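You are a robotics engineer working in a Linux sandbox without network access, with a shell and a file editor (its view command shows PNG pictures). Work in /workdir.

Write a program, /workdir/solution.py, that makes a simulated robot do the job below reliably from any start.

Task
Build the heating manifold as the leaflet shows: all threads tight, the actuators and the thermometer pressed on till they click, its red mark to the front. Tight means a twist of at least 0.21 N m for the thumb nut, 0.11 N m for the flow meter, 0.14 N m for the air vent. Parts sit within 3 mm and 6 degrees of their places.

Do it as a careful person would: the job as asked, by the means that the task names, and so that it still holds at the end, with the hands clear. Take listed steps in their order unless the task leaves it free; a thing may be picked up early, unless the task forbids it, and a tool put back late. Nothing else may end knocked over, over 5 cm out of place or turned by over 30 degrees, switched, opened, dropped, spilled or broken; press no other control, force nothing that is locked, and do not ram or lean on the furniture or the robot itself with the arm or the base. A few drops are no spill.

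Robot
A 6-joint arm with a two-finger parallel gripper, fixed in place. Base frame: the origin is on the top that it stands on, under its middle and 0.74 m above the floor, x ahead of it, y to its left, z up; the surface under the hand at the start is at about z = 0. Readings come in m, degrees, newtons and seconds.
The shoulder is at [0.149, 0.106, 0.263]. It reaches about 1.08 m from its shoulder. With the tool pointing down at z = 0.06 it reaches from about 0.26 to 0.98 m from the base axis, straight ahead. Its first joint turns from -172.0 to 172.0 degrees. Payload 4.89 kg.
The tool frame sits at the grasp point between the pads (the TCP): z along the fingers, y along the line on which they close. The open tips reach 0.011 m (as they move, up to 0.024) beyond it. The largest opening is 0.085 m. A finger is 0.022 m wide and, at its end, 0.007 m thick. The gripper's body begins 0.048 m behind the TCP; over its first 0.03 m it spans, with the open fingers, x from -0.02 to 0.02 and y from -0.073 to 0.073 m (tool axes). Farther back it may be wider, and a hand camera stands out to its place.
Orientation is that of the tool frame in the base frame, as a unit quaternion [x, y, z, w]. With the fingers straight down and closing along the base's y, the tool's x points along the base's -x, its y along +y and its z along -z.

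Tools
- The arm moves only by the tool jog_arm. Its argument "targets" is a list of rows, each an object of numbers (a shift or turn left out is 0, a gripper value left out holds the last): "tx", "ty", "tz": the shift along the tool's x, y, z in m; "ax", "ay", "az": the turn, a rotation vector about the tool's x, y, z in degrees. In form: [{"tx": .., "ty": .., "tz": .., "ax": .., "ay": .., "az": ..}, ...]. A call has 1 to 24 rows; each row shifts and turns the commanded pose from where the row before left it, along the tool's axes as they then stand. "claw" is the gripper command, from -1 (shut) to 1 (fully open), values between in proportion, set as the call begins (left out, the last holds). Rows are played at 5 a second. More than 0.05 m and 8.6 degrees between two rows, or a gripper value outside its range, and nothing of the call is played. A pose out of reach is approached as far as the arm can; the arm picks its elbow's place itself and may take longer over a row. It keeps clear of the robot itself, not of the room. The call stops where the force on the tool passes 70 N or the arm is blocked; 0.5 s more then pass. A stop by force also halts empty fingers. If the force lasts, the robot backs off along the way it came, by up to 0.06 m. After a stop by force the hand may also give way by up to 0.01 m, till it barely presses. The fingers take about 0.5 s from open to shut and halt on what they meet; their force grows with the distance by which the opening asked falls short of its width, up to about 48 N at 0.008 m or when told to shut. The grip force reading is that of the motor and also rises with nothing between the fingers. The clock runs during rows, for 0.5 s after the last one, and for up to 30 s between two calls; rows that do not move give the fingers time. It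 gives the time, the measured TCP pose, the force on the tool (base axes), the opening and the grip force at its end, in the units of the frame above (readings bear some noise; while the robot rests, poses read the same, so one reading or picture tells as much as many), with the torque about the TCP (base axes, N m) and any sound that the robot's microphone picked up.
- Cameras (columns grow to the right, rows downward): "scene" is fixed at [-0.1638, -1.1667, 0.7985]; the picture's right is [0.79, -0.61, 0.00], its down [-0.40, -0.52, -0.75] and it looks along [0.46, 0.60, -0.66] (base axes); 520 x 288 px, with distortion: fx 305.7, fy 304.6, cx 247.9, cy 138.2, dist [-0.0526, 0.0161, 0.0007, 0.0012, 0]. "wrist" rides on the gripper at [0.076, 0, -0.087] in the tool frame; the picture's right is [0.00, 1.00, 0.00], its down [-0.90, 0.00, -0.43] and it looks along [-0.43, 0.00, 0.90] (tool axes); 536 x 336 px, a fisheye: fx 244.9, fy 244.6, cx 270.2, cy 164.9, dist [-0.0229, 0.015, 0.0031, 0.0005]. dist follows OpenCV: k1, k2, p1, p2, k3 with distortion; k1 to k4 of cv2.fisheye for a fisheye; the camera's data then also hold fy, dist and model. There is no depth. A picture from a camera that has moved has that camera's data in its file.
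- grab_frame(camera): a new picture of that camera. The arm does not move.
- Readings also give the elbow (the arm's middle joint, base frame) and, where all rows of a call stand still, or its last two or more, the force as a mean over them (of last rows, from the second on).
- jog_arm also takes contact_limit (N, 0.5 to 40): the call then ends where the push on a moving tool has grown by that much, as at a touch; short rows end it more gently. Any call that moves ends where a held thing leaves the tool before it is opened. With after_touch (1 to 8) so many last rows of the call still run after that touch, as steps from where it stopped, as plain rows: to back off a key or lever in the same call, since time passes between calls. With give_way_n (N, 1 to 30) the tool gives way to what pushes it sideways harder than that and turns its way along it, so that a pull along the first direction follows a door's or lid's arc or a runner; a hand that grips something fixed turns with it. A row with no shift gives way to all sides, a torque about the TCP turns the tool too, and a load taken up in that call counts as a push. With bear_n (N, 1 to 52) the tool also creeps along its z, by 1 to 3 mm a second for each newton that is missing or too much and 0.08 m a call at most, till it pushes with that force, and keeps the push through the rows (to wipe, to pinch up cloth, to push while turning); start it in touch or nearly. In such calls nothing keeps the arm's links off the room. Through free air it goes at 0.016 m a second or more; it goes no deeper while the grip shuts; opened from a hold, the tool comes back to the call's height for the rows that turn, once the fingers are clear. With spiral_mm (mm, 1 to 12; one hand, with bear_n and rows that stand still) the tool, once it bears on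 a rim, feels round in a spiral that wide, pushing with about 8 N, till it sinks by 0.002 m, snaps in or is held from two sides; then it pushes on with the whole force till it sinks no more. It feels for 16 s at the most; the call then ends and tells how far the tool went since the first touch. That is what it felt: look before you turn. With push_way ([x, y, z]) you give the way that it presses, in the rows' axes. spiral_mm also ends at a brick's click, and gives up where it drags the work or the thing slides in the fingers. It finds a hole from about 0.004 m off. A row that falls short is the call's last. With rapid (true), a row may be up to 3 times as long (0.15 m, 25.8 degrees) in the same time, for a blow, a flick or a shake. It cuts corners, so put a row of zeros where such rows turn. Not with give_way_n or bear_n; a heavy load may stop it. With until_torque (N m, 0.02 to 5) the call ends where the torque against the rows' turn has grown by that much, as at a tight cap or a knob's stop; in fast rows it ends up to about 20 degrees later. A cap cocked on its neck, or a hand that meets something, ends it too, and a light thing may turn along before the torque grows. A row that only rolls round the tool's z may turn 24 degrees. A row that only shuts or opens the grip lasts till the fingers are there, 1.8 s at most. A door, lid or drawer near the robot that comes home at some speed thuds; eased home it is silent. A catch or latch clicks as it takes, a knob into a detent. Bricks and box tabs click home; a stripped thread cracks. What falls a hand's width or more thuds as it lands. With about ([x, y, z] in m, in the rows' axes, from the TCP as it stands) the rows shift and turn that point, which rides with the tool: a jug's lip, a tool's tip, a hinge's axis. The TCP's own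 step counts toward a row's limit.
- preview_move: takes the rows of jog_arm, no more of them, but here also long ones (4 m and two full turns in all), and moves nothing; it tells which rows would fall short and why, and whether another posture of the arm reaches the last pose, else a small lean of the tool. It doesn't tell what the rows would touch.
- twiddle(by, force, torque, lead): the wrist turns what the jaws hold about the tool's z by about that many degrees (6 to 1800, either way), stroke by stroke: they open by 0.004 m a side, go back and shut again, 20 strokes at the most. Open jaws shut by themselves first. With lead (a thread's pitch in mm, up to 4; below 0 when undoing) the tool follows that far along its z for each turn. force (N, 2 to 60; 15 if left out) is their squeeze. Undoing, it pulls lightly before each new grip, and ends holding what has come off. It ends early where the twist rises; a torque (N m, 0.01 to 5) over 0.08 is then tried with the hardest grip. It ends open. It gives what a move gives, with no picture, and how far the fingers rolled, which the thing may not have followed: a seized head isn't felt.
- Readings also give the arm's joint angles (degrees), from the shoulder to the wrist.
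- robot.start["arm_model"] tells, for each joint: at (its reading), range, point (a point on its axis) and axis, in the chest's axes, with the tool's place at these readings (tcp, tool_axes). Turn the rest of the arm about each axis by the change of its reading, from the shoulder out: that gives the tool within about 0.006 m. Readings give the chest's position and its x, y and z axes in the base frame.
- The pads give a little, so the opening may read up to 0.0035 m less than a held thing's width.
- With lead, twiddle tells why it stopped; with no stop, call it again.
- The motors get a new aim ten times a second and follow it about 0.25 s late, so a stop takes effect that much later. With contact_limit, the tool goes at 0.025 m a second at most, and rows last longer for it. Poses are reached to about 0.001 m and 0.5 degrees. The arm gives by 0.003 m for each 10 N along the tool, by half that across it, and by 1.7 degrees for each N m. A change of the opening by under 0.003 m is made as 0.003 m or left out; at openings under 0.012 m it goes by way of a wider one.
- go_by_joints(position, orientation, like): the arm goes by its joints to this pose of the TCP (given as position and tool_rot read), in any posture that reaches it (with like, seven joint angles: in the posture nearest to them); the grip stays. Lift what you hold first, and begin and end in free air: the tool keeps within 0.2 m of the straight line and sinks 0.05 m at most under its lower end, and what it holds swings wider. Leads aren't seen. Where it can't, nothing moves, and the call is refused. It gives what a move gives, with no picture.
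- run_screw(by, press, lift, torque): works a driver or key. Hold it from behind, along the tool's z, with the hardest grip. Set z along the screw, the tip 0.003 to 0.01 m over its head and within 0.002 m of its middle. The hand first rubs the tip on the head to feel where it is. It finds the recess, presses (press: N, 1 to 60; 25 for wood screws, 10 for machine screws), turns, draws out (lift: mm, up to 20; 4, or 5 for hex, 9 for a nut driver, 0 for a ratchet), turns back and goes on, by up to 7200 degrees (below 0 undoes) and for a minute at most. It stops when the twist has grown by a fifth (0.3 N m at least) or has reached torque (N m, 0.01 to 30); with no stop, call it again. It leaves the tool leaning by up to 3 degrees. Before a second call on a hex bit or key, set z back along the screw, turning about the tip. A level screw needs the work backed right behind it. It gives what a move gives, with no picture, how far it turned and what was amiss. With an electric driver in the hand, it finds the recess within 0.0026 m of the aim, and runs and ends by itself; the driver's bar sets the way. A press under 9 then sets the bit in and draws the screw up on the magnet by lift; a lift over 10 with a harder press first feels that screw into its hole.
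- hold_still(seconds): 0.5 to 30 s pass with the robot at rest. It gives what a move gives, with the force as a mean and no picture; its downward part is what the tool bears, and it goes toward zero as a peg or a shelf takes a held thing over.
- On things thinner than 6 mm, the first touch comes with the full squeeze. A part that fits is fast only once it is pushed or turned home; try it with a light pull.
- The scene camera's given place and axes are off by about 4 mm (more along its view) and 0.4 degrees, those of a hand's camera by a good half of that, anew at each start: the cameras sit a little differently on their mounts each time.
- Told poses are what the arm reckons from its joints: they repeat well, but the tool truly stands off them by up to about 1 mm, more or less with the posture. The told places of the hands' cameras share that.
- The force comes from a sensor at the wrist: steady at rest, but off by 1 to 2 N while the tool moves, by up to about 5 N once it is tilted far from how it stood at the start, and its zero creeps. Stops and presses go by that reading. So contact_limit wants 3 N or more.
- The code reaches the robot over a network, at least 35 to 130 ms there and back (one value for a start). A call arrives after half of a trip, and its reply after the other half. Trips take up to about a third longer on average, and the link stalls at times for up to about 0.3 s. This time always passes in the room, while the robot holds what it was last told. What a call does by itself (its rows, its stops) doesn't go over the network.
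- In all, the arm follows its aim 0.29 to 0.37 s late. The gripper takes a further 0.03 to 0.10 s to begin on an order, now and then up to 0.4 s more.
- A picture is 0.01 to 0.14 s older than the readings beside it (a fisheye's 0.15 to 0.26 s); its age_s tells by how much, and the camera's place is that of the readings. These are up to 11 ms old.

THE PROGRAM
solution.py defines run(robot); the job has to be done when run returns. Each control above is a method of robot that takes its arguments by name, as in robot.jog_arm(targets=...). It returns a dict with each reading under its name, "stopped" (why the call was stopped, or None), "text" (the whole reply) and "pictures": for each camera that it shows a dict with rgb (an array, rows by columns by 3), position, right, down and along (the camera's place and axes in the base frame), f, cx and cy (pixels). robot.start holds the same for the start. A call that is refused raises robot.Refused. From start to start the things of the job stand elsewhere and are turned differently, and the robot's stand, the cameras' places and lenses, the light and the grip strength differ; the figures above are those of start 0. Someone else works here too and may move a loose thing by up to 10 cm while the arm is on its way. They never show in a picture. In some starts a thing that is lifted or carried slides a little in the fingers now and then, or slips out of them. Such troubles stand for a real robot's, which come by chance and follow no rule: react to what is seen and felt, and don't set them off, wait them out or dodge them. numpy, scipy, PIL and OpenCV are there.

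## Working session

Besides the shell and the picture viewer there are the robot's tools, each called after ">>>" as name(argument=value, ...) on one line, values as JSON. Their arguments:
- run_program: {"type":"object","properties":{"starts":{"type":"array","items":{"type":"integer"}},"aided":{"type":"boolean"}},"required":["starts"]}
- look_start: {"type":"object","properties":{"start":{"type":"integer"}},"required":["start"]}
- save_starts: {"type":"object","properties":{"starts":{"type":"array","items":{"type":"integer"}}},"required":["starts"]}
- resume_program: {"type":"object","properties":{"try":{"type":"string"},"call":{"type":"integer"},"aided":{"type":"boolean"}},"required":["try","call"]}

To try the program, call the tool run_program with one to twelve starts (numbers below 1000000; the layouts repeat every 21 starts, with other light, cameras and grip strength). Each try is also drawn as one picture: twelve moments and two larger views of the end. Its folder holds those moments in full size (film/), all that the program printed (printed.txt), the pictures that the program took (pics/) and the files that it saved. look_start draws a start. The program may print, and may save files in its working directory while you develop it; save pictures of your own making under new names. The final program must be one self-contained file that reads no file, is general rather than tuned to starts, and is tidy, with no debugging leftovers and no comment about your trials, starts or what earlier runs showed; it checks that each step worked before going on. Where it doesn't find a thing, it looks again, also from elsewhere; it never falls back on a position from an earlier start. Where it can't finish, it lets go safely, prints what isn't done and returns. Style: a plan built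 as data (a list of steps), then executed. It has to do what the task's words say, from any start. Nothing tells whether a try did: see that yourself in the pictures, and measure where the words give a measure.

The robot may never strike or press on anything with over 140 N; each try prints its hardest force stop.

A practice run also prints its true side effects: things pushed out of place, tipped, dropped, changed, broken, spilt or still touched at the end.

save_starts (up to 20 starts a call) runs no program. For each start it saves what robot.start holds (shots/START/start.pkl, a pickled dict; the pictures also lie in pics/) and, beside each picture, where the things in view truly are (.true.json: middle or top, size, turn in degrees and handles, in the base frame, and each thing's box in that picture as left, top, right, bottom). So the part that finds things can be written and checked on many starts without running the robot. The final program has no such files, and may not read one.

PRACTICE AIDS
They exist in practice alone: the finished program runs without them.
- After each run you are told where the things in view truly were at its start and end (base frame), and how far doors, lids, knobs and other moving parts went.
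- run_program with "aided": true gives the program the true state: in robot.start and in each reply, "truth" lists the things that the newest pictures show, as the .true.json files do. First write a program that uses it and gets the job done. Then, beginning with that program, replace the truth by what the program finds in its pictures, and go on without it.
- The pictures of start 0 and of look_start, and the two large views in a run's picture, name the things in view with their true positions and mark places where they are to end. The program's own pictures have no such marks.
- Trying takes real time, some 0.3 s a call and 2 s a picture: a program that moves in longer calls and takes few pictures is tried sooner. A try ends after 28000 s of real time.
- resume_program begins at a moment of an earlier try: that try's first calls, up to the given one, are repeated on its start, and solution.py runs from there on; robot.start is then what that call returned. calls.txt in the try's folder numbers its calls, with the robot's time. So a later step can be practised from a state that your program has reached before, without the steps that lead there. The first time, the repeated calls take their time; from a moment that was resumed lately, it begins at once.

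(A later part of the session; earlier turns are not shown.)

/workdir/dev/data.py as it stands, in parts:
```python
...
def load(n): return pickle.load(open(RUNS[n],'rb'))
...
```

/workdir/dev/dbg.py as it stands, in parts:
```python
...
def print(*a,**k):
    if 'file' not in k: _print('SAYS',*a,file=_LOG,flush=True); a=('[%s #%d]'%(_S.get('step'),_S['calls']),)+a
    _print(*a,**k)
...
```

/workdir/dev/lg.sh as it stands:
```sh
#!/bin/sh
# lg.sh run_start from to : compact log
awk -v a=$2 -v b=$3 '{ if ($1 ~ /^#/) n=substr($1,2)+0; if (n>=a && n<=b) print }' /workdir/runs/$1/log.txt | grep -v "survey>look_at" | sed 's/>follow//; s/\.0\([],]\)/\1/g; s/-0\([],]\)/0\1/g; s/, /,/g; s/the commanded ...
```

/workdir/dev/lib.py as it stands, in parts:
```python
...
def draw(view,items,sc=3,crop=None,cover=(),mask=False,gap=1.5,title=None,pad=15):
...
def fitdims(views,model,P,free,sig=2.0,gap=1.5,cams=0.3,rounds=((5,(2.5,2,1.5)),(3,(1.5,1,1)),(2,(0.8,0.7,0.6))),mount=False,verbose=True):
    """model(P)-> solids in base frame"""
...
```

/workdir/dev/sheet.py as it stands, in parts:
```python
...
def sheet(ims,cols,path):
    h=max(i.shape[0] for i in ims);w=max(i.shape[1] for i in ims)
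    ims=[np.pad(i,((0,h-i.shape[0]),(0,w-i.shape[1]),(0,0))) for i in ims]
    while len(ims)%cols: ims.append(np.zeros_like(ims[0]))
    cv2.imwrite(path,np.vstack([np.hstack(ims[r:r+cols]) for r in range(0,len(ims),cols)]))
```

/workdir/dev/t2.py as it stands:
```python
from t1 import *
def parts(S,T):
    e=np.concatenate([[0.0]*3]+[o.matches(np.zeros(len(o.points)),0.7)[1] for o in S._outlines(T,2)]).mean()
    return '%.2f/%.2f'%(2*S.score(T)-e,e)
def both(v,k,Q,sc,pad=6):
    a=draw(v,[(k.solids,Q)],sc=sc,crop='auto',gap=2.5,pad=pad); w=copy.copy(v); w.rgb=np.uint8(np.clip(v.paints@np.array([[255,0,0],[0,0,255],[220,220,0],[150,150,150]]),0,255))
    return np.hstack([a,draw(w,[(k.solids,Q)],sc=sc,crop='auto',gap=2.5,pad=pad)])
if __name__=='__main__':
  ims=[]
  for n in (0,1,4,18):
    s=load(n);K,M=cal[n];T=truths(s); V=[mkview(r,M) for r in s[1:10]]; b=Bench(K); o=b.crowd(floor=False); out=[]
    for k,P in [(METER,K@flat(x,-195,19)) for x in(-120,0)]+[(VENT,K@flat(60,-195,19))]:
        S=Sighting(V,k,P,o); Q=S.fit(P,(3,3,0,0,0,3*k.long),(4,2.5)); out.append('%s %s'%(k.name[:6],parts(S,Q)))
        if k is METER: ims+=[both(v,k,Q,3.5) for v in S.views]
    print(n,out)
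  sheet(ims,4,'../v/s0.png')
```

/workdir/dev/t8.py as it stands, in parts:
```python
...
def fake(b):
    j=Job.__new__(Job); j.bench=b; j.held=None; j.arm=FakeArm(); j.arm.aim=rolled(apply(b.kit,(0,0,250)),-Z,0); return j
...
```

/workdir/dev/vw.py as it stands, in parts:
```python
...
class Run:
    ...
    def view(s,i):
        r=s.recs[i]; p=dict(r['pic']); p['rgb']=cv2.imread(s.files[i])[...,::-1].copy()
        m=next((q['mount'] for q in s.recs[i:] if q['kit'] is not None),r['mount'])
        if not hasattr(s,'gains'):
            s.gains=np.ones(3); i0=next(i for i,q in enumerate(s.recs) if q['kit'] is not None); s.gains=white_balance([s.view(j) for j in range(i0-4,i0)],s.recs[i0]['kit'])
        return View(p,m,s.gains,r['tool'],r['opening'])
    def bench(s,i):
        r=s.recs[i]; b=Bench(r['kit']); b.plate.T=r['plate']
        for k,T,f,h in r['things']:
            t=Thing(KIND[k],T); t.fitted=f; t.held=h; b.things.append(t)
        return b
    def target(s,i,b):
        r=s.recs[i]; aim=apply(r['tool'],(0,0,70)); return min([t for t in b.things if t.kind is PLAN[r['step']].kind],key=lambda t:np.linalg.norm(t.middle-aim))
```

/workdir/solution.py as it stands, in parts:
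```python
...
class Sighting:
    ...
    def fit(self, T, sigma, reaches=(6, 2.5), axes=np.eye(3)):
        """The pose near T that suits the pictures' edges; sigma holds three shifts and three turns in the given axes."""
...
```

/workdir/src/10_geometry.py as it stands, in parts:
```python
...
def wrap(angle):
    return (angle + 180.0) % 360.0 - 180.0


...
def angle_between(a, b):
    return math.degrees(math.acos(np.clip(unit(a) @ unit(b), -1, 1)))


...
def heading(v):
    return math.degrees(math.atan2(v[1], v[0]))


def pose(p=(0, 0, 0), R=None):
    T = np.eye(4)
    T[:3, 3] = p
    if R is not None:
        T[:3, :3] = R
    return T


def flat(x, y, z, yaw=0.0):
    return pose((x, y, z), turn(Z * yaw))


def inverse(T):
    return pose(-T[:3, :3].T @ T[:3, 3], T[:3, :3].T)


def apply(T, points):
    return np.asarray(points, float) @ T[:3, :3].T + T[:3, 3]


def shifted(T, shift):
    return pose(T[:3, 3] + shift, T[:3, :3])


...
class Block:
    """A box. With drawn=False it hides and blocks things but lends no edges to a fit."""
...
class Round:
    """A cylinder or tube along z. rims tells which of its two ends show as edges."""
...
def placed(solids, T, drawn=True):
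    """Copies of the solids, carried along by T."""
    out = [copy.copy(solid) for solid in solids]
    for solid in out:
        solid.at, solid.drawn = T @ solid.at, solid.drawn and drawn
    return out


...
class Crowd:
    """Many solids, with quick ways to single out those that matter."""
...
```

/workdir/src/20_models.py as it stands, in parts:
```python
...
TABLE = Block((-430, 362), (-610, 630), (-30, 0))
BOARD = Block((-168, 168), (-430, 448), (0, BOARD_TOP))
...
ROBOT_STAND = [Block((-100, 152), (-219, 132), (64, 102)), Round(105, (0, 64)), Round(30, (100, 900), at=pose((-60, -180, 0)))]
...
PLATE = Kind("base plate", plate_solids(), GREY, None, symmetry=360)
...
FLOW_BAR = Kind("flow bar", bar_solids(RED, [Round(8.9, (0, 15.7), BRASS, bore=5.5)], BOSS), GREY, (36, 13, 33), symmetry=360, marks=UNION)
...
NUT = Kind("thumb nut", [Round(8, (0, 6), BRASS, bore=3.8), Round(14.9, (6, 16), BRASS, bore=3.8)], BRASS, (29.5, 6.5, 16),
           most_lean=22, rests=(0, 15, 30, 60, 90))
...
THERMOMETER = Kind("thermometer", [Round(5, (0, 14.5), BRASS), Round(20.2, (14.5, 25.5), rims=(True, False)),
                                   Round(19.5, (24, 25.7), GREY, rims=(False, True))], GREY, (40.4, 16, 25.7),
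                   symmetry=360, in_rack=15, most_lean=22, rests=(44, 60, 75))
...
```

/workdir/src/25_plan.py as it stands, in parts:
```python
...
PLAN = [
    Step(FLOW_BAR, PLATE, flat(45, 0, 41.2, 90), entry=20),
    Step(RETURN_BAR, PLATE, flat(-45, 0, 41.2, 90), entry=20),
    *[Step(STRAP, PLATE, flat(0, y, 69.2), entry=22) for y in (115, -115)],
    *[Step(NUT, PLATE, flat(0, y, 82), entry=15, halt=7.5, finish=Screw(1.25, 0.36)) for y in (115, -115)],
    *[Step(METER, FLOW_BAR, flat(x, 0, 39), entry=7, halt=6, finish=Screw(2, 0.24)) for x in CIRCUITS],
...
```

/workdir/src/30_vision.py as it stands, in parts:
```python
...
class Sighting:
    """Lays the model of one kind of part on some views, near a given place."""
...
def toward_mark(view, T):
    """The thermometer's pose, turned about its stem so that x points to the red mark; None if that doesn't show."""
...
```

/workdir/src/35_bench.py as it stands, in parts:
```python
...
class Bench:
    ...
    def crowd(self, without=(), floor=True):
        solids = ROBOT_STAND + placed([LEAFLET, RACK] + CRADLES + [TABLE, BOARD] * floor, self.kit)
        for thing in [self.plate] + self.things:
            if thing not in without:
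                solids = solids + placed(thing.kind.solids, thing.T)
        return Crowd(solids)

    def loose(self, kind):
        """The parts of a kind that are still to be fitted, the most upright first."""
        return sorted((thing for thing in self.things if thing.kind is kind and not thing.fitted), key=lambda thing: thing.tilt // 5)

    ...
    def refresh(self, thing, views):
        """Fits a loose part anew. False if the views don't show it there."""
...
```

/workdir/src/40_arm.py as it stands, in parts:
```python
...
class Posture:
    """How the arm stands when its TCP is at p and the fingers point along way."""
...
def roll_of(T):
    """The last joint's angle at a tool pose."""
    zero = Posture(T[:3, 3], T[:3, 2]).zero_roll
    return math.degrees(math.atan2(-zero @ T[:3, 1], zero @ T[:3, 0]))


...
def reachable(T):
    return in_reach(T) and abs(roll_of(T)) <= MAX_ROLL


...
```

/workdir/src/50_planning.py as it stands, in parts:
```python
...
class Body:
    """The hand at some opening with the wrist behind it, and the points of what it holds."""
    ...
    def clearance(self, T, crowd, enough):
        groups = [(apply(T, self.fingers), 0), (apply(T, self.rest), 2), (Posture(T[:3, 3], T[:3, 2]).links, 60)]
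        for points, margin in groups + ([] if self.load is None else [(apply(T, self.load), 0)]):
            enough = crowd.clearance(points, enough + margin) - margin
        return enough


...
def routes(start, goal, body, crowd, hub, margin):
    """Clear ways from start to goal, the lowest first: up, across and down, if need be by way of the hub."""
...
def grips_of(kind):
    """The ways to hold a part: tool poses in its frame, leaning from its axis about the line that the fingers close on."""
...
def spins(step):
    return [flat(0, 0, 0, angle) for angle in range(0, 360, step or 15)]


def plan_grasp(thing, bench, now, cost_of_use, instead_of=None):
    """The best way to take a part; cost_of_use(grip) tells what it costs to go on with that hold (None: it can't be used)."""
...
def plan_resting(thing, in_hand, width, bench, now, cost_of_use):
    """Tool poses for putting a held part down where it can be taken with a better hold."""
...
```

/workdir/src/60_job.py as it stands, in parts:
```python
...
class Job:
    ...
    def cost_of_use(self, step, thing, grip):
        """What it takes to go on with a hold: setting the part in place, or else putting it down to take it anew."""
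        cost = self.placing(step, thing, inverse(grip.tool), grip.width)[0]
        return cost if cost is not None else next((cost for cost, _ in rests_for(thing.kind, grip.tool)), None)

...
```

View /workdir/v/s0.png

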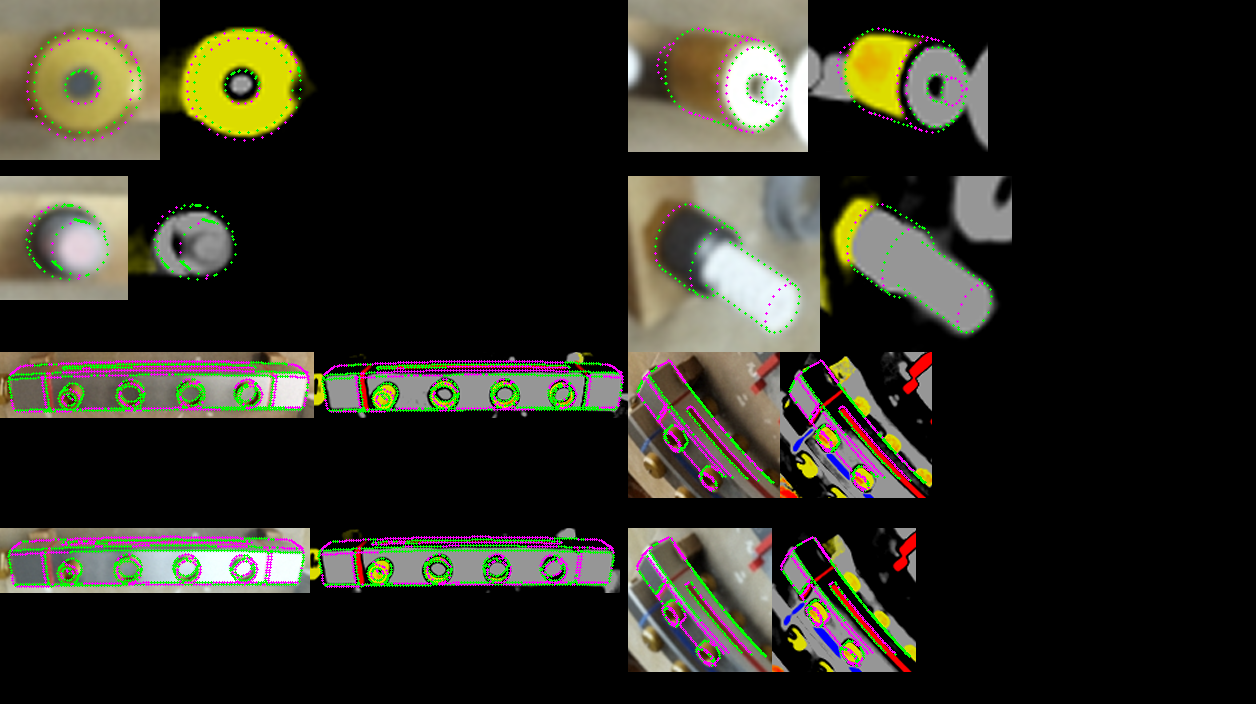

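```bash
cd /workdir; dev/lg.sh 015_start2 212 236 260| grep -v PREVIEW; echo ...; dev/lg.sh 015_start1 66 80 260| grep -v PREVIEW; sed -n 220,225p runs/015_start2/calls.txt | cut -c1-300
```

```text
 #212 t760 fetch>take>advance>feel_to [-119.7,-195.5,78.6] r76 l0 F [1,0,0] w35.5/0 
 #213 t761 fetch>take>advance>feel_to [-119.3,-195.7,75.7] r75 l0 F [1,0,0] w35.5/0 
 #214 t762 fetch>take>advance>feel_to [-119.4,-194.2,74.5] r76 l0 F [1,-1,1] w35.5/0 
 #215 t764 fetch>take>advance>feel_to [-119.3,-194.2,66.3] r76 l0 F [0,0,1] w35.5/0 
 #216 t766 fetch>take>claw [-119.3,-194.3,66.5] r76 l0 F [1,0,1] w20.8/50 
 #217 t767 fetch>take [-119.5,-194.5,87] r76 l0 F [1,0,0] w20.8/0 
  took lean 0 cost 0 in hand [-0.3,0,47.4]
 #219 t773 insert>travel [44.3,-73.9,152.6] r-56 l0 F [0,0,0] w13.6/44 
 #220 t774 insert>travel [44.2,-74,152.9] r-56 l0 F [0,0,0] w13.6/44 
 #221 look 38 insert
SAYS flow meter: it slipped out of the fingers
 #222 t775 recover>claw [44.2,-74,152.8] r-56 l0 F [0,0,0] w27.5/0 
 #223 t776 recover>withdraw [44.3,-73.6,178.1] r-56 l0 F [1,0,-1] w27.5/0 
 #225 t778 recover>lose>look_at>travel [16.6,-65.9,183.3] r-59 l0 F [1,-1,0] w0.0/40 
 #226 look 39 recover>lose>look_at
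 #228 t781 recover>lose>look_at>travel [41.7,-102.1,182.9] r-157 l0 F [0,0,0] w0.0/40 
 #229 look 40 recover>lose>look_at
  search 2 missing ['flow meter'] 
...
 #66 t101 fetch>take>advance>feel_to [-67.4,404.9,54.7] r-32 l30 F [0,0,1] w37.6/0 
 #67 t103 fetch>take>advance>feel_to [-74.7,404.8,41.1] r-33 l30 F [0,0,0] w37.6/0 
 #68 t104 fetch>take>claw [-74.8,405.1,41.1] r-33 l30 F [1,1,1] w24.1/35 
 #69 t106 fetch>take [-74.8,405.3,61.8] r-33 l30 F [0,0,0] w15.2/0 
  took lean 30 cost 30 in hand [-8.1,0,28.9]
 #71 t106 insert>travel [-75,405.3,63.2] r-33 l30 F [0,0,0] w14.5/0 stopped in row 1: the held thing left the tool; 
SAYS clamp strap: it slipped out of the fingers
 #72 t108 recover>claw [-75,405.3,63.5] r-33 l30 F [0,0,0] w29.7/0 
 #73 t109 recover>withdraw [-75.1,405.4,88.7] r-33 l30 F [0,1,-1] w29.7/0 
 #75 t110 recover>lose>look_at>travel [-65.7,389.4,184] r-50 l15 F [1,0,-1] w0.0/32 
 #76 look 18 recover>lose>look_at
 #78 t116 recover>lose>look_at>travel [-56.2,394.7,183.3] r127 l1 F [0,0,0] w0.0/32 
 #79 t117 recover>lose>look_at>travel [-56,395.5,182.7] r142 l0 F [0,0,0] w0.0/32 
 #80 look 19 recover>lose>look_at
  search 2 missing [] clamp  0.81 [124,457,14] t9 | clamp  0.81 [-84,407,18] t0
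220 773.6 s jog_arm
221 773.6 s grab_frame
222 775.0 s jog_arm
223 776.3 s jog_arm
224 776.4 s preview_move
225 777.5 s jog_arm
```

```bash
cd /workdir; dev/lg.sh 015_start2 229 300 300| grep -v "PREVIEW\|look" | head -12; cd dev; cat > a.py <<'E'
from vw import *
R=Run('015_start2'); 
print(len(R.recs))
sheet([R.view(i).rgb[...,::-1] for i in (37,39,40,44,45,47)],3,'../v/s0.png')
for i in (37,39,44,45): print([(np.round(apply(inverse(R.recs[i]['kit']),np.array(t['centre'])*1000)).tolist(),t['tilt']) for t in R.recs[i]['truth'] if t['name']=='flow meter'])
E
python3 a.py
```

```text
  search 2 missing ['flow meter'] 
  search 5 missing ['flow meter'] 
  search 11 missing ['flow meter'] 
SAYS flow meter: there is none that the hand can get at
  search 5 missing ['flow meter'] 
  search 11 missing ['flow meter'] 
SAYS flow meter: there is none that the hand can get at
107
[([-120.0, -195.0, 50.0], 0), ([45.0, -24.0, 111.0], 0)]
[([45.0, -74.0, 117.0], 0), ([45.0, -24.0, 111.0], 0)]
[([45.0, -74.0, 117.0], 0), ([45.0, -24.0, 111.0], 0)]
[([45.0, -74.0, 117.0], 0), ([45.0, -24.0, 111.0], 0)]
```

View /workdir/v/s0.png

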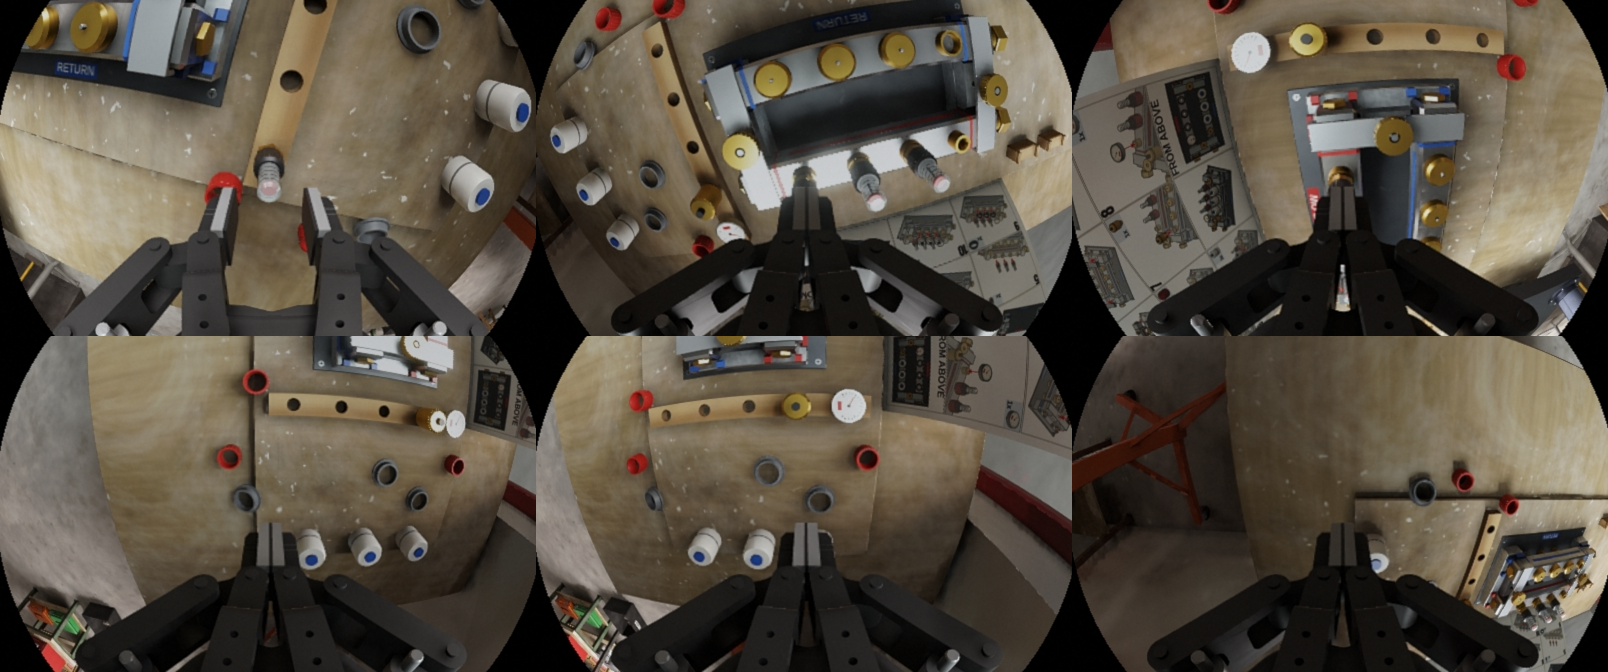

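```bash
cd /workdir; awk '/STEP 5/{f=1} f' runs/015_start0/log.txt | sed 's/>follow//; s/\.0\([],]\)/\1/g; s/, /,/g' | cut -c1-190 | uniq -c | head -24; echo; awk '/STEP 5/{f=1} f' runs/015_start4/log.txt | sed 's/>follow//; s/\.0\([],]\)/\1/g; s/, /,/g' | cut -c1-190 | uniq -c | head -14; cat dev/t8.py; grep -rh -m2 "fall short" runs/*/printed.txt runs/*/log.txt 2>/dev/null | sort | uniq -c | sort -rn | head -8 | cut -c1-400
```

```text
      1 STEP 5 thumb nut cpu 15
      1  #119 t315 fetch>approach>travel [172.5,-355.6,73] r153 l29 F [0,-0,-0] w44.4/0 
      1  #120 look 26 fetch>approach
      1   refresh thumb nut 0.86 [181,-384,12] true-est [-0.6,0.4,-1.8] tilt 14/18
      1  #122 t319 fetch>approach>look_at>travel [155.7,-360.1,78.6] r49 l30 F [1,0,-1] w0.0/39 
      1  #123 look 27 fetch>approach>look_at
      1   refresh thumb nut 0.85 [181,-384,11] true-est [-0.2,0.5,-0.5] tilt 16/18
      1  #125 t323 fetch>approach>travel [169.7,-353.6,71.6] r154 l32 F [1,-0,-1] w43.2/0 
      1  #126 look 28 fetch>approach
      1   refresh thumb nut 0.86 [181,-384,12] true-est [-0.5,0.4,-1.7] tilt 14/18
      1  #127 t325 fetch>approach [175.5,-359.8,75.8] r155 l23 F [1,-0,-1] w43.2/0 
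      1  #128 t327 fetch>take>advance>feel_to [180.2,-370.7,50.7] r155 l24 F [1,-0,-0] w43.2/0 
      1  #129 t329 fetch>take>advance>feel_to [182.2,-376.5,36.7] r155 l24 F [1,-1,-1] w43.2/0 
      1  #130 t331 fetch>take>claw [182.3,-376.5,36.9] r155 l24 F [1,-0,-1] w29.6/39 
      1  #131 t332 fetch>take [181.8,-377,57.2] r155 l24 F [1,-0,-2] w29.6/39 
      1   took lean 30 cost 30 in hand [-8.6,0,32.8]
     26   PREVIEW refuses
      1 SAYS thumb nut: there is no clear way
     26   PREVIEW refuses
      1 SAYS thumb nut: there is no clear way
     26   PREVIEW refuses
      1 SAYS thumb nut: there is no clear way
     26   PREVIEW refuses
      1 SAYS thumb nut: there is no clear way

      1 STEP 5 thumb nut cpu 20
      1  #146 t359 fetch>approach>travel [159.6,-193.8,102.2] r-83 l7 F [-0,0,0] w43.6/0 
      1  #147 t361 fetch>approach>travel [179.5,-233.1,80.8] r-105 l8 F [-0,0,1] w43.6/0 
      1  #148 look 29 fetch>approach
      1   refresh thumb nut 0.78 [180,-226,15] true-est [0.3,0.8,-2] tilt 65/66
      1  #150 t368 fetch>approach>look_at>travel [170.4,-225.7,120] r70 l2 F [0,0,-1] w0.0/31 
      1  #151 t370 fetch>approach>look_at>travel [167.1,-223.3,90.3] r126 l0 F [-0,-0,0] w0.0/31 
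      1  #152 look 30 fetch>approach>look_at
      1   refresh thumb nut 0.85 [181,-225,14] true-est [-0.1,-0,-0.6] tilt 66/66
      1 SAYS thumb nut: there is none that the hand can get at
      1  #154 t373 fetch>approach>look_at>travel [167.8,-222.6,89.5] r126 l0 F [0,-0,0] w0.0/32 
      1  #155 look 31 fetch>approach>look_at
      1   refresh thumb nut 0.88 [181,-225,14] true-est [0.1,0,-1] tilt 67/66
      1  #157 t378 fetch>approach>look_at>travel [178.7,-239,89.3] r26 l0 F [-0,-1,0] w0.0/31 
from t1 import *
def surveyed(n):
    f=f'/tmp/bench{n}.pkl'; KIND={k.name:k for k in WANT}
    if not os.path.exists(f):
        s=load(n);K,M=cal[n]; b=Bench(K); b.search([mkview(r,M) for r in s[1:10]],WANT)
        for r in s[10:]:
            c=np.array(near(r,truths(s))['centre'])*1000; th=min([x for x in b.things if x.kind.name==r['name']],key=lambda x:np.linalg.norm(x.middle-c)); b.refresh(th,[mkview(r,M)])
        print('  ',len(b.things)," | ".join(x for x in report(b,truths(s)) if not(x[-2:] in("d0","d1","d2") or " t0" in x[-3:])))
        pickle.dump((K,[(t.kind.name,t.T) for t in b.things]),open(f,'wb'))
    K,L=pickle.load(open(f,'rb')); b=Bench(K); b.things=[Thing(KIND[k],T) for k,T in L]; return b
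class FakeArm: pass
def fake(b):
    j=Job.__new__(Job); j.bench=b; j.held=None; j.arm=FakeArm(); j.arm.aim=rolled(apply(b.kit,(0,0,250)),-Z,0); return j
def route(j,goal,opening,load=None):
    r=next((r for m in (15,5) for r in routes(j.arm.aim,goal,Body(opening,load),j.bench.crowd(without=[j.held]),apply(j.bench.kit,(-40,0,0)),m)),None); j.arm.aim=goal; return '' if r else ' NOROUTE'
def play(j,st,th):
    b=j.bench; out=''
    for _ in range(4):
        use=functools.partial(j.cost_of_use,st,th); g=plan_grasp(th,b,j.arm.aim,use)
        if g is None: return out+' NONE t%.0f %s'%(th.tilt,np.round(apply(inverse(b.kit),th.middle)))
        if g.grip.cost>20 or g.use>30: out+=' t%.0f l%d c%d/%.0f'%(th.tilt,g.grip.lean,g.grip.cost,g.use)
        out+=route(j,g.tool@pose(-Z*45),g.opening); j.arm.aim=shifted(g.tool,Z*20); j.held=th; H=inverse(g.grip.tool); load=apply(H,st.kind.skin[::3])
        T=j.placing(st,th,H,g.grip.width)[1]
        if T is not None:
            out+=route(j,shifted(T,Z*(st.entry+18-st.halt)),g.grip.width,load); j.held=None; j.arm.aim=shifted(T,Z*(st.entry+28)); return out
        T=next(plan_resting(th,H,g.grip.width,b,j.arm.aim,use),None)
        if T is None: j.held=None; return out+' NOREST'
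        out+=route(j,shifted(T,Z*20),g.grip.width,load); j.held=None; th.T=T@H; j.arm.aim=shifted(T,Z*30); out+=' rest t%.0f %s'%(th.tilt,np.round(apply(inverse(b.kit),th.middle))[:2])
        if th.tilt<65 and 0 in th.kind.rests: th.T=b.resting(th.kind,pose(th.T[:3,3],swing(th.T[:3,2],Z)@th.T[:3,:3]))
    return out+' LOOP'
if __name__=='__main__':
  for n in map(int,sys.argv[1:]):
    b=surveyed(n); j=fake(b); out=[]; t0=time.time()
    for st in PLAN:
        if not b.loose(st.kind): out.append('MISSING'); continue
        th=b.loose(st.kind)[0]; o=play(j,st,th)
        if o: out.append(st.kind.name[:6]+o)
        th.T=j.seat(st); b.mark_fitted(th)
    print(n,'%.0f s'%(time.time()-t0),' | '.join(out))
      1 would fall short: row 1, 2, 3 (row 1: the arm would meet the robot's body; short by 0.036 m and 1.0 degrees; no clear posture reaches the last pose from here; it does with the tool turned by [22.0, 20.0, 0.0] degrees about the base axes)
      1 would fall short: row 1 (row 1: joint 3 at its end (1 is at the shoulder); short by 0.332 m and 0.0 degrees; no clear posture reaches the last pose from here)
      1 (0, 100, 0) would fall short: row 1 (row 1: the arm would meet the robot's body; short by 0.1 m and 0.0 degrees; no clear posture reaches the last pose from here; it does with the tool turned by [21.0, 21.0, 0.0] degrees about the base axes)
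```

```bash
cd /workdir/dev; cat > a.py <<'E'
from vw import *
from t8 import fake
st=pickle.load(open(glob.glob('/workdir/shots/*/start.pkl')[0],'rb'))
for j in st['arm_model']['joints'] if 'joints' in st['arm_model'] else st['arm_model']: print(j)
R=Run('015_start0'); b=R.bench(28); th=R.target(28,b); j=fake(b); j.arm.aim=R.recs[28]['tool']; b.refresh(th,[R.view(i) for i in (26,27,28)])
use=functools.partial(j.cost_of_use,PLAN[5],th); g=plan_grasp(th,b,j.arm.aim,use); H=inverse(g.grip.tool); A=shifted(g.tool,Z*20)
T=next(plan_resting(th,H,g.grip.width,b,A,use)); print(T.round(2),roll_of(T))
r=next(routes(A,shifted(T,Z*20),Body(30,apply(H,NUT.skin)),b.crowd(without=[th]),apply(b.kit,-40*X),15))
for P in r[::3]+[r[-1]]:
    p=Posture(P[:3,3],P[:3,2]); print(P[:3,3].round(),P[:3,2].round(2),round(roll_of(P)),p.links[[0,2,4]].round().tolist())
E
python3 a.py
```

```text
at
range
point
axis
slides
tcp
tool_axes
[[ 6.100e-01  7.100e-01  3.500e-01  8.861e+01]
 [ 6.100e-01 -7.100e-01  3.500e-01 -4.770e+02]
 [ 5.000e-01  0.000e+00 -8.700e-01  3.283e+01]
 [ 0.000e+00  0.000e+00  0.000e+00  1.000e+00]] 22.453901017553818
[ 500. -894.   90.] [ 0.1  -0.39 -0.91] 155 [[476.0, -799.0, 311.0], [447.0, -713.0, 271.0], [320.0, -756.0, 271.0]]
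[ 498. -888.  155.] [ 0.1  -0.39 -0.91] 155 [[474.0, -794.0, 377.0], [444.0, -707.0, 336.0], [317.0, -750.0, 336.0]]
[ 416. -806.  155.] [ 0.16 -0.25 -0.96] 128 [[377.0, -746.0, 386.0], [354.0, -653.0, 358.0], [224.0, -684.0, 358.0]]
[ 334. -724.  155.] [ 0.22 -0.1  -0.97] 102 [[281.0, -700.0, 390.0], [269.0, -602.0, 378.0], [136.0, -618.0, 378.0]]
[ 252. -641.  155.] [ 0.27  0.06 -0.96] 75 [[186.0, -655.0, 388.0], [188.0, -555.0, 394.0], [54.0, -554.0, 394.0]]
[ 170. -559.  155.] [ 0.32  0.21 -0.93] 49 [[94.0, -609.0, 379.0], [110.0, -514.0, 406.0], [-22.0, -492.0, 406.0]]
[  89. -477.  155.] [ 0.35  0.35 -0.87] 22 [[3.0, -563.0, 365.0], [33.0, -479.0, 411.0], [-94.0, -434.0, 411.0]]
[  89. -477.   87.] [ 0.35  0.35 -0.87] 22 [[3.0, -563.0, 297.0], [33.0, -479.0, 343.0], [-94.0, -434.0, 343.0]]
[  89. -477.   53.] [ 0.35  0.35 -0.87] 22 [[3.0, -563.0, 262.0], [33.0, -479.0, 309.0], [-94.0, -434.0, 309.0]]
```

```bash
cd /workdir/dev; cat > a.py <<'E'
from vw import *
from t8 import fake
R=Run('015_start4'); b=R.bench(31); th=[t for t in b.things if t.kind is NUT and not t.fitted][0]; j=fake(b); j.arm.aim=R.recs[31]['tool']
print((inverse(b.kit)@th.T).round(2))
sheet([draw(R.view(i),[(NUT.solids,th.T)],sc=3,crop='auto',pad=70) for i in (29,30,31)],3,'../v/s0.png')
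around = Crowd(b.crowd(without=[th], floor=False).solids + placed([TABLE, BOARD], shifted(b.kit, -Z)))
everything = Crowd(around.solids + placed(th.kind.solids, th.T)); out=[]
for grip in grips_of(NUT):
  for spin in spins(0):
    T=th.T@spin@grip.tool
    if T[2,2]<-0.45 and reachable(T):
        room=Body(grip.width).clearance(T,around,8)
        if room>-1:
            sp=[min(Body(grip.width+2*gap).clearance(T@pose(-Z*back),everything,6) for back in (0,12,28,45)) for gap in (7,4,2.5)]
            out.append((room,grip.lean,grip.cost,round(angle_between(T[:3,2],-Z)),np.round(sp,1),j.cost_of_use(PLAN[5],th,grip._replace(tool=spin@grip.tool))))
for o in sorted(out,key=lambda o:-min(o[0],o[4].max()))[:14]: print(o)
E
python3 a.py
```

```text
[[ 3.0000e-01 -4.8000e-01  8.3000e-01  1.7409e+02]
 [ 3.3000e-01  8.6000e-01  3.8000e-01 -2.2801e+02]
 [-9.0000e-01  1.6000e-01  4.1000e-01  1.0320e+01]
 [ 0.0000e+00  0.0000e+00  0.0000e+00  1.0000e+00]]
(np.float64(2.993103062121669), 75, 112.0, 13, array([4.3, 3.3, 2.1]), 93.0)
(np.float64(2.512049775420138), 75, 108.0, 13, array([3.7, 2.8, 2.1]), 93.0)
(np.float64(1.5762524414438701), 75, 102, 13, array([2.9, 2.1, 1.6]), 93.0)
(np.float64(1.3366672570286937), 90, 112.0, 26, array([3.9, 2.7, 2. ]), 108.0)
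(np.float64(1.3366672570286937), 90, 127.0, 26, array([3.9, 2.7, 2. ]), 108.0)
(np.float64(0.4399125325521709), 90, 108.0, 26, array([3. , 1.8, 1.1]), 108.0)
(np.float64(0.4399125325521709), 90, 123.0, 26, array([3. , 1.8, 1.1]), 108.0)
(np.float64(0.11607833167900594), 75, 96.0, 13, array([2.1, 1.5, 0.8]), 93.0)
(np.float64(-0.3228743144826325), 90, 102, 26, array([ 1.6,  0.4, -0.3]), 108.0)
(np.float64(-0.3228743144826325), 90, 117, 26, array([ 1.6,  0.4, -0.3]), 108.0)
(np.float64(-0.4155282570065424), 105, 127.0, 41, array([ 1. ,  0.2, -0.4]), 133.5)
(np.float64(-0.4155282570065424), 105, 142.0, 41, array([ 1. ,  0.2, -0.4]), 133.5)
(np.float64(-0.7648165918718348), 105, 123.0, 41, array([ 0.6, -0.5, -0.6]), 133.5)
(np.float64(-0.7648165918718348), 105, 138.0, 41, array([ 0.6, -0.5, -0.6]), 133.5)
```

View /workdir/v/s0.png

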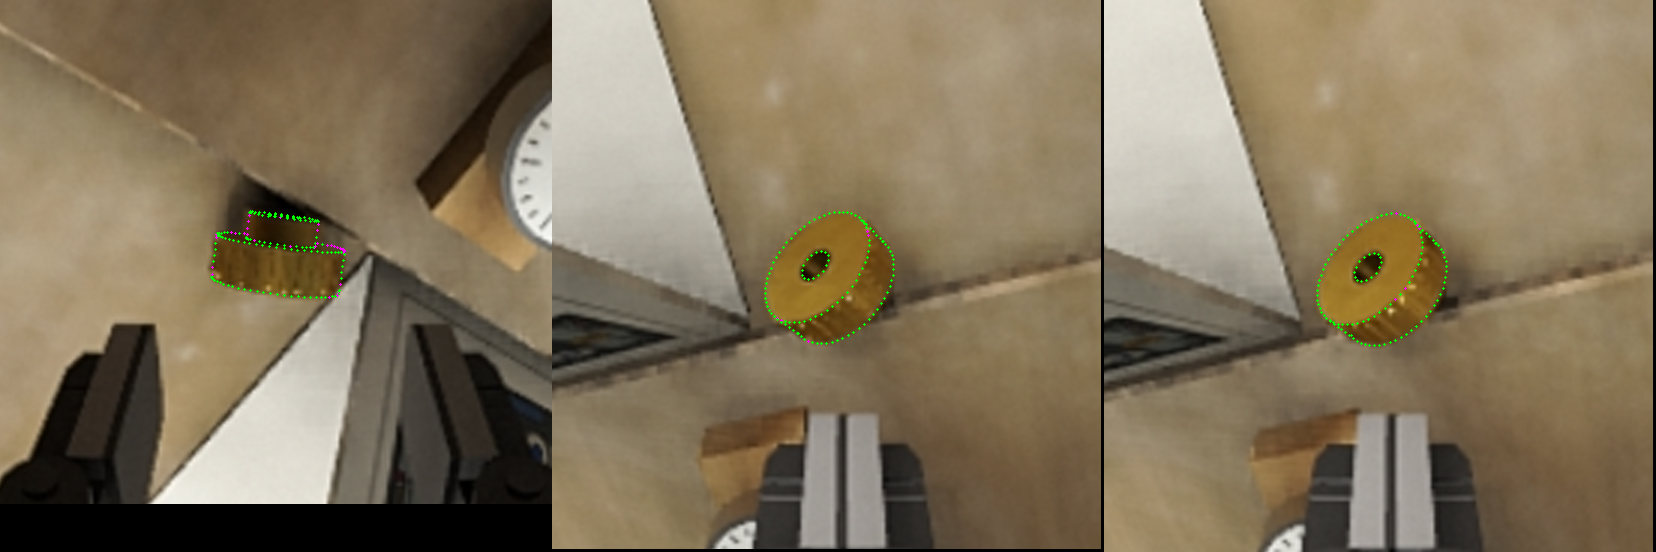

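```bash
cd /workdir/dev; cat > a.py <<'E'
from vw import *
import collections
R=Run('015_start7'); ims=[]
for i,r in enumerate(R.recs):
    if r['step']==13:
        v=R.view(i); b=R.bench(i); th=b.loose(THERMOMETER)[0]; seat=[t for t in b.things if t.kind is FLOW_BAR][0].T@PLAN[13].seat
        T=seat if 'confirm' in r['who'] else r['tool']@r['in_hand'] if r['in_hand'] is not None else th.T
        T=Sighting([v],THERMOMETER,T,Crowd(ROBOT_STAND)).fit(T,(1.5,1.5,.5,0,0,0),(4,2.5))
        M=toward_mark(v,T); print(i,r['who'],None if M is None else '%.1f'%wrap(heading(M[:3,0])-heading(b.kit[:3,0])),[(t['yaw']) for t in r['truth'] if t['name']=='thermometer'])
        if 'fetch' not in r['who']: ims.append(draw(v,[(THERMOMETER.solids,T)],sc=4,crop='auto',pad=20))
sheet(ims,3,'../v/s0.png')
pos=collections.defaultdict(list); neg=collections.defaultdict(list)
for n in (0,1,2,4,7,13):
    R=Run('015_start%d'%n)
    for i,r in enumerate(R.recs):
        if r['who'].endswith('confirm'):
            v=R.view(i); b=R.bench(i); st=PLAN[r['step']]
            for s2,d in ((st,pos),(PLAN[min(19,r['step']+1)],neg)):
                if d is neg and (s2 is st or s2.host is not st.host and r['step']<2): continue
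                host=b.plate if s2.host is PLATE else [t for t in b.things if t.kind is s2.host][0]; seat=host.T@s2.seat
                th=min([t for t in b.things if t.kind is st.kind and not t.fitted],key=lambda t:np.linalg.norm(t.middle-(host.T@st.seat)[:3,3]))
                o=b.crowd(without=[th] if d is pos else [],floor=False); S=Sighting([v],s2.kind,seat,o)
                if not S.views: continue
                Q=S.fit(seat,(1.5,1.5,1,0,0,1),(4,2.5)); d[s2.kind.name].append(parts(S,Q)+(' z%.1f'%(Q-seat)[2,3] if d is pos else ''))
for k in pos: print(k,'\n  +',', '.join(pos[k][:8]),'\n  -',', '.join(neg[k][:8]))
E
python3 a.py
```

```text
64 fetch>approach -175.5 []
65 fetch>approach 172.1 []
66 fetch>approach -178.0 []
67 fetch>approach 174.2 []
68 fetch>approach -174.2 []
69 fetch>approach 174.0 []
70 fetch>approach -177.4 []
71 fetch>approach>look_at 145.6 []
72 fetch>approach 170.9 []
73 insert -169.6 []
74 insert 178.6 []
75 confirm 168.4 []
flow bar 
  + 0.40/0.67 z1.2, 0.47/0.61 z0.8, 0.46/0.66 z1.4, 0.45/0.68 z1.4, 0.42/0.62 z1.0, 0.41/0.66 z0.9 
  - 
return bar 
  + 0.75/0.64 z0.5, 0.74/0.57 z0.8, 0.75/0.64 z0.9, 0.76/0.65 z1.0, 0.74/0.60 z0.7, 0.76/0.61 z0.8 
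  - 0.40/0.12, 0.39/0.10, 0.39/0.09, 0.39/0.10, 0.40/0.14, 0.38/0.07
clamp strap 
  + 0.95/0.63 z0.8, 0.94/0.53 z-0.0, 0.95/0.58 z0.6, 0.93/0.51 z0.9, 0.94/0.67 z0.8, 0.96/0.75 z-0.0, 0.93/0.66 z0.4, 0.94/0.54 z-0.0 
  - 0.70/0.11, 0.28/0.45, 0.57/0.02, 0.46/0.37, 0.71/0.13, 0.51/0.39, 0.59/0.05, 0.47/0.44
thumb nut 
  + 0.90/0.67 z-0.2, 0.92/0.68 z-0.6, 0.92/0.69 z-0.8, 0.90/0.74 z-0.5, 0.91/0.70 z-0.9, 0.92/0.74 z-0.7, 0.93/0.74 z-0.2, 0.90/0.65 z-0.4 
  - 0.05/0.26, 0.06/0.32, 0.46/0.23, 0.06/0.29, 0.02/0.22, 0.02/0.30, 0.09/0.25, 0.06/0.31
flow meter 
  + 0.62/0.57 z-0.7, 0.77/0.61 z-0.7, 0.78/0.59 z-0.6, 0.80/0.58 z-0.9, 0.75/0.61 z-0.9, 0.76/0.57 z-0.6, 0.79/0.59 z-0.6, 0.79/0.61 z-0.5 
  - 0.40/0.09, 0.42/0.20, 0.29/0.32, 0.46/0.34, 0.44/0.50, 0.08/0.26, 0.42/0.31, 0.42/0.21
lock ring 
  + 0.83/0.61 z1.1, 0.84/0.64 z0.6, 0.65/0.64 z0.3, 0.83/0.59 z1.0, 0.84/0.63 z0.9, 0.84/0.67 z0.7, 0.83/0.71 z0.8, 0.81/0.61 z0.8 
  - 0.03/0.21, 0.02/0.27, 0.03/0.20, 0.02/0.23, 0.04/0.35, 0.05/0.29, 0.01/0.19, 0.01/0.27
air vent 
  + 0.86/0.59 z0.0, 0.87/0.59 z0.5, 0.89/0.51 z1.2 
  - 0.14/0.15, 0.15/0.15, 0.17/0.09
thermometer 
  + 0.82/0.42 z-1.3 
  - 0.75/0.18, 0.29/0.18, 0.40/0.14
adapter ring 
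  + 0.73/0.62 z0.2, 0.78/0.61 z-0.3, 0.77/0.56 z-0.0 
  - 0.35/0.28, 0.59/0.27
valve actuator 
  + 0.82/0.68 z0.9, 0.80/0.70 z0.5, 0.83/0.68 z0.7 
  - 0.32/0.33, 0.37/0.36
```

View /workdir/v/s0.png

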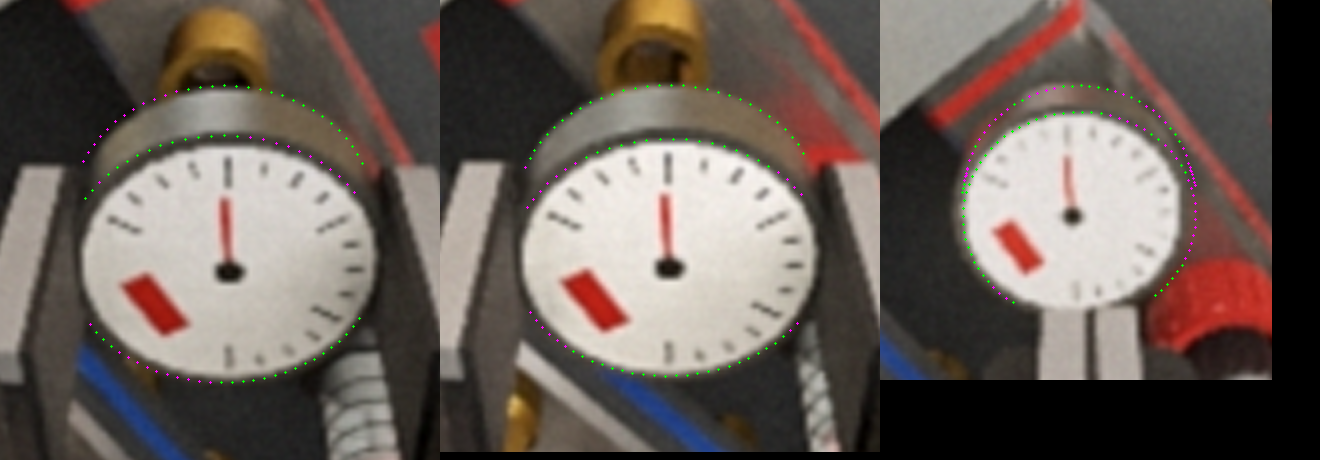

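```bash
cd /workdir/dev; cat > a.py <<'E'
from vw import *
R=Run('015_start1'); idx=[55,56,57,58,59,60]; V=[R.view(i) for i in idx]; K=R.recs[55]['kit']
print([ (t['centre'],t['size'],t['yaw']) for r in R.recs for t in r['truth'] if t['name']=='thermometer'][:1])
th=R.bench(56).loose(THERMOMETER)[0]; p=apply(inverse(K),th.T[:3,3]); print(p)
M=toward_mark(V[0],th.T); y0=heading(M[:3,0])-heading(K[:3,0])
def model(P):
    return placed([Round(P['rc'],(P['z0'],P['z1']),rims=(True,False)),Round(P['rf'],(P['z1']-1,P['zf']),rims=(False,True)),Round(P['rh'],(P['zf'],P['zh']),rims=(False,True)),
      Block((P['m0'],P['m1']),(-P['mw'],P['mw']),(P['zm'],P['zm']))],K@flat(P['x'],P['y'],15,P['yaw']))
P=dict(x=p[0],y=p[1],yaw=y0,rc=20.2,z0=14.5,z1=25.5,rf=18.7,zf=26.5,rh=1.6,zh=27,m0=9.5,m1=13.5,mw=4.3,zm=26.7)
for _ in range(3): P=fitdims(V,model,P,list(P),gap=0.8,rounds=((4,(2,1.5,1)),(2,(0.8,0.7,0.6))))
ims=[draw(v,[(model(P),np.eye(4))],sc=6,crop='auto',pad=8,gap=1) for v in V[:2]]
R=Run('015_start7'); V=[R.view(i) for i in range(64,73)]; K=R.recs[64]['kit']; th=R.bench(65).loose(THERMOMETER)[0]; p=apply(inverse(K),th.T[:3,3]); P.update(x=p[0],y=p[1],yaw=180)
for _ in range(3): P=fitdims(V,model,P,list(P),gap=0.8,rounds=((4,(2,1.5,1)),(2,(0.8,0.7,0.6))))
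ims+=[draw(v,[(model(P),np.eye(4))],sc=6,crop='auto',pad=8,gap=1) for v in V[:2]]
sheet(ims,4,'../v/s0.png')
E
python3 a.py | sed -n '1,2p;5p;8p'
```

```text
[]
[ 120.21202537 -195.02488293   15.05747308]
{'x': 119.67, 'y': -195.5, 'yaw': -177.88, 'rc': 19.97, 'z0': 15.02, 'z1': 25.5, 'rf': 20.3, 'zf': 25.11, 'rh': 1.2, 'zh': 25.3, 'm0': 9.21, 'm1': 13.09, 'mw': 4.81, 'zm': 24.9}
{'x': 120.2, 'y': -194.71, 'yaw': 177.66, 'rc': 19.82, 'z0': 14.24, 'z1': 25.5, 'rf': 20.04, 'zf': 25.1, 'rh': 1.11, 'zh': 25.27, 'm0': 8.58, 'm1': 12.09, 'mw': 4.86, 'zm': 24.84}
```

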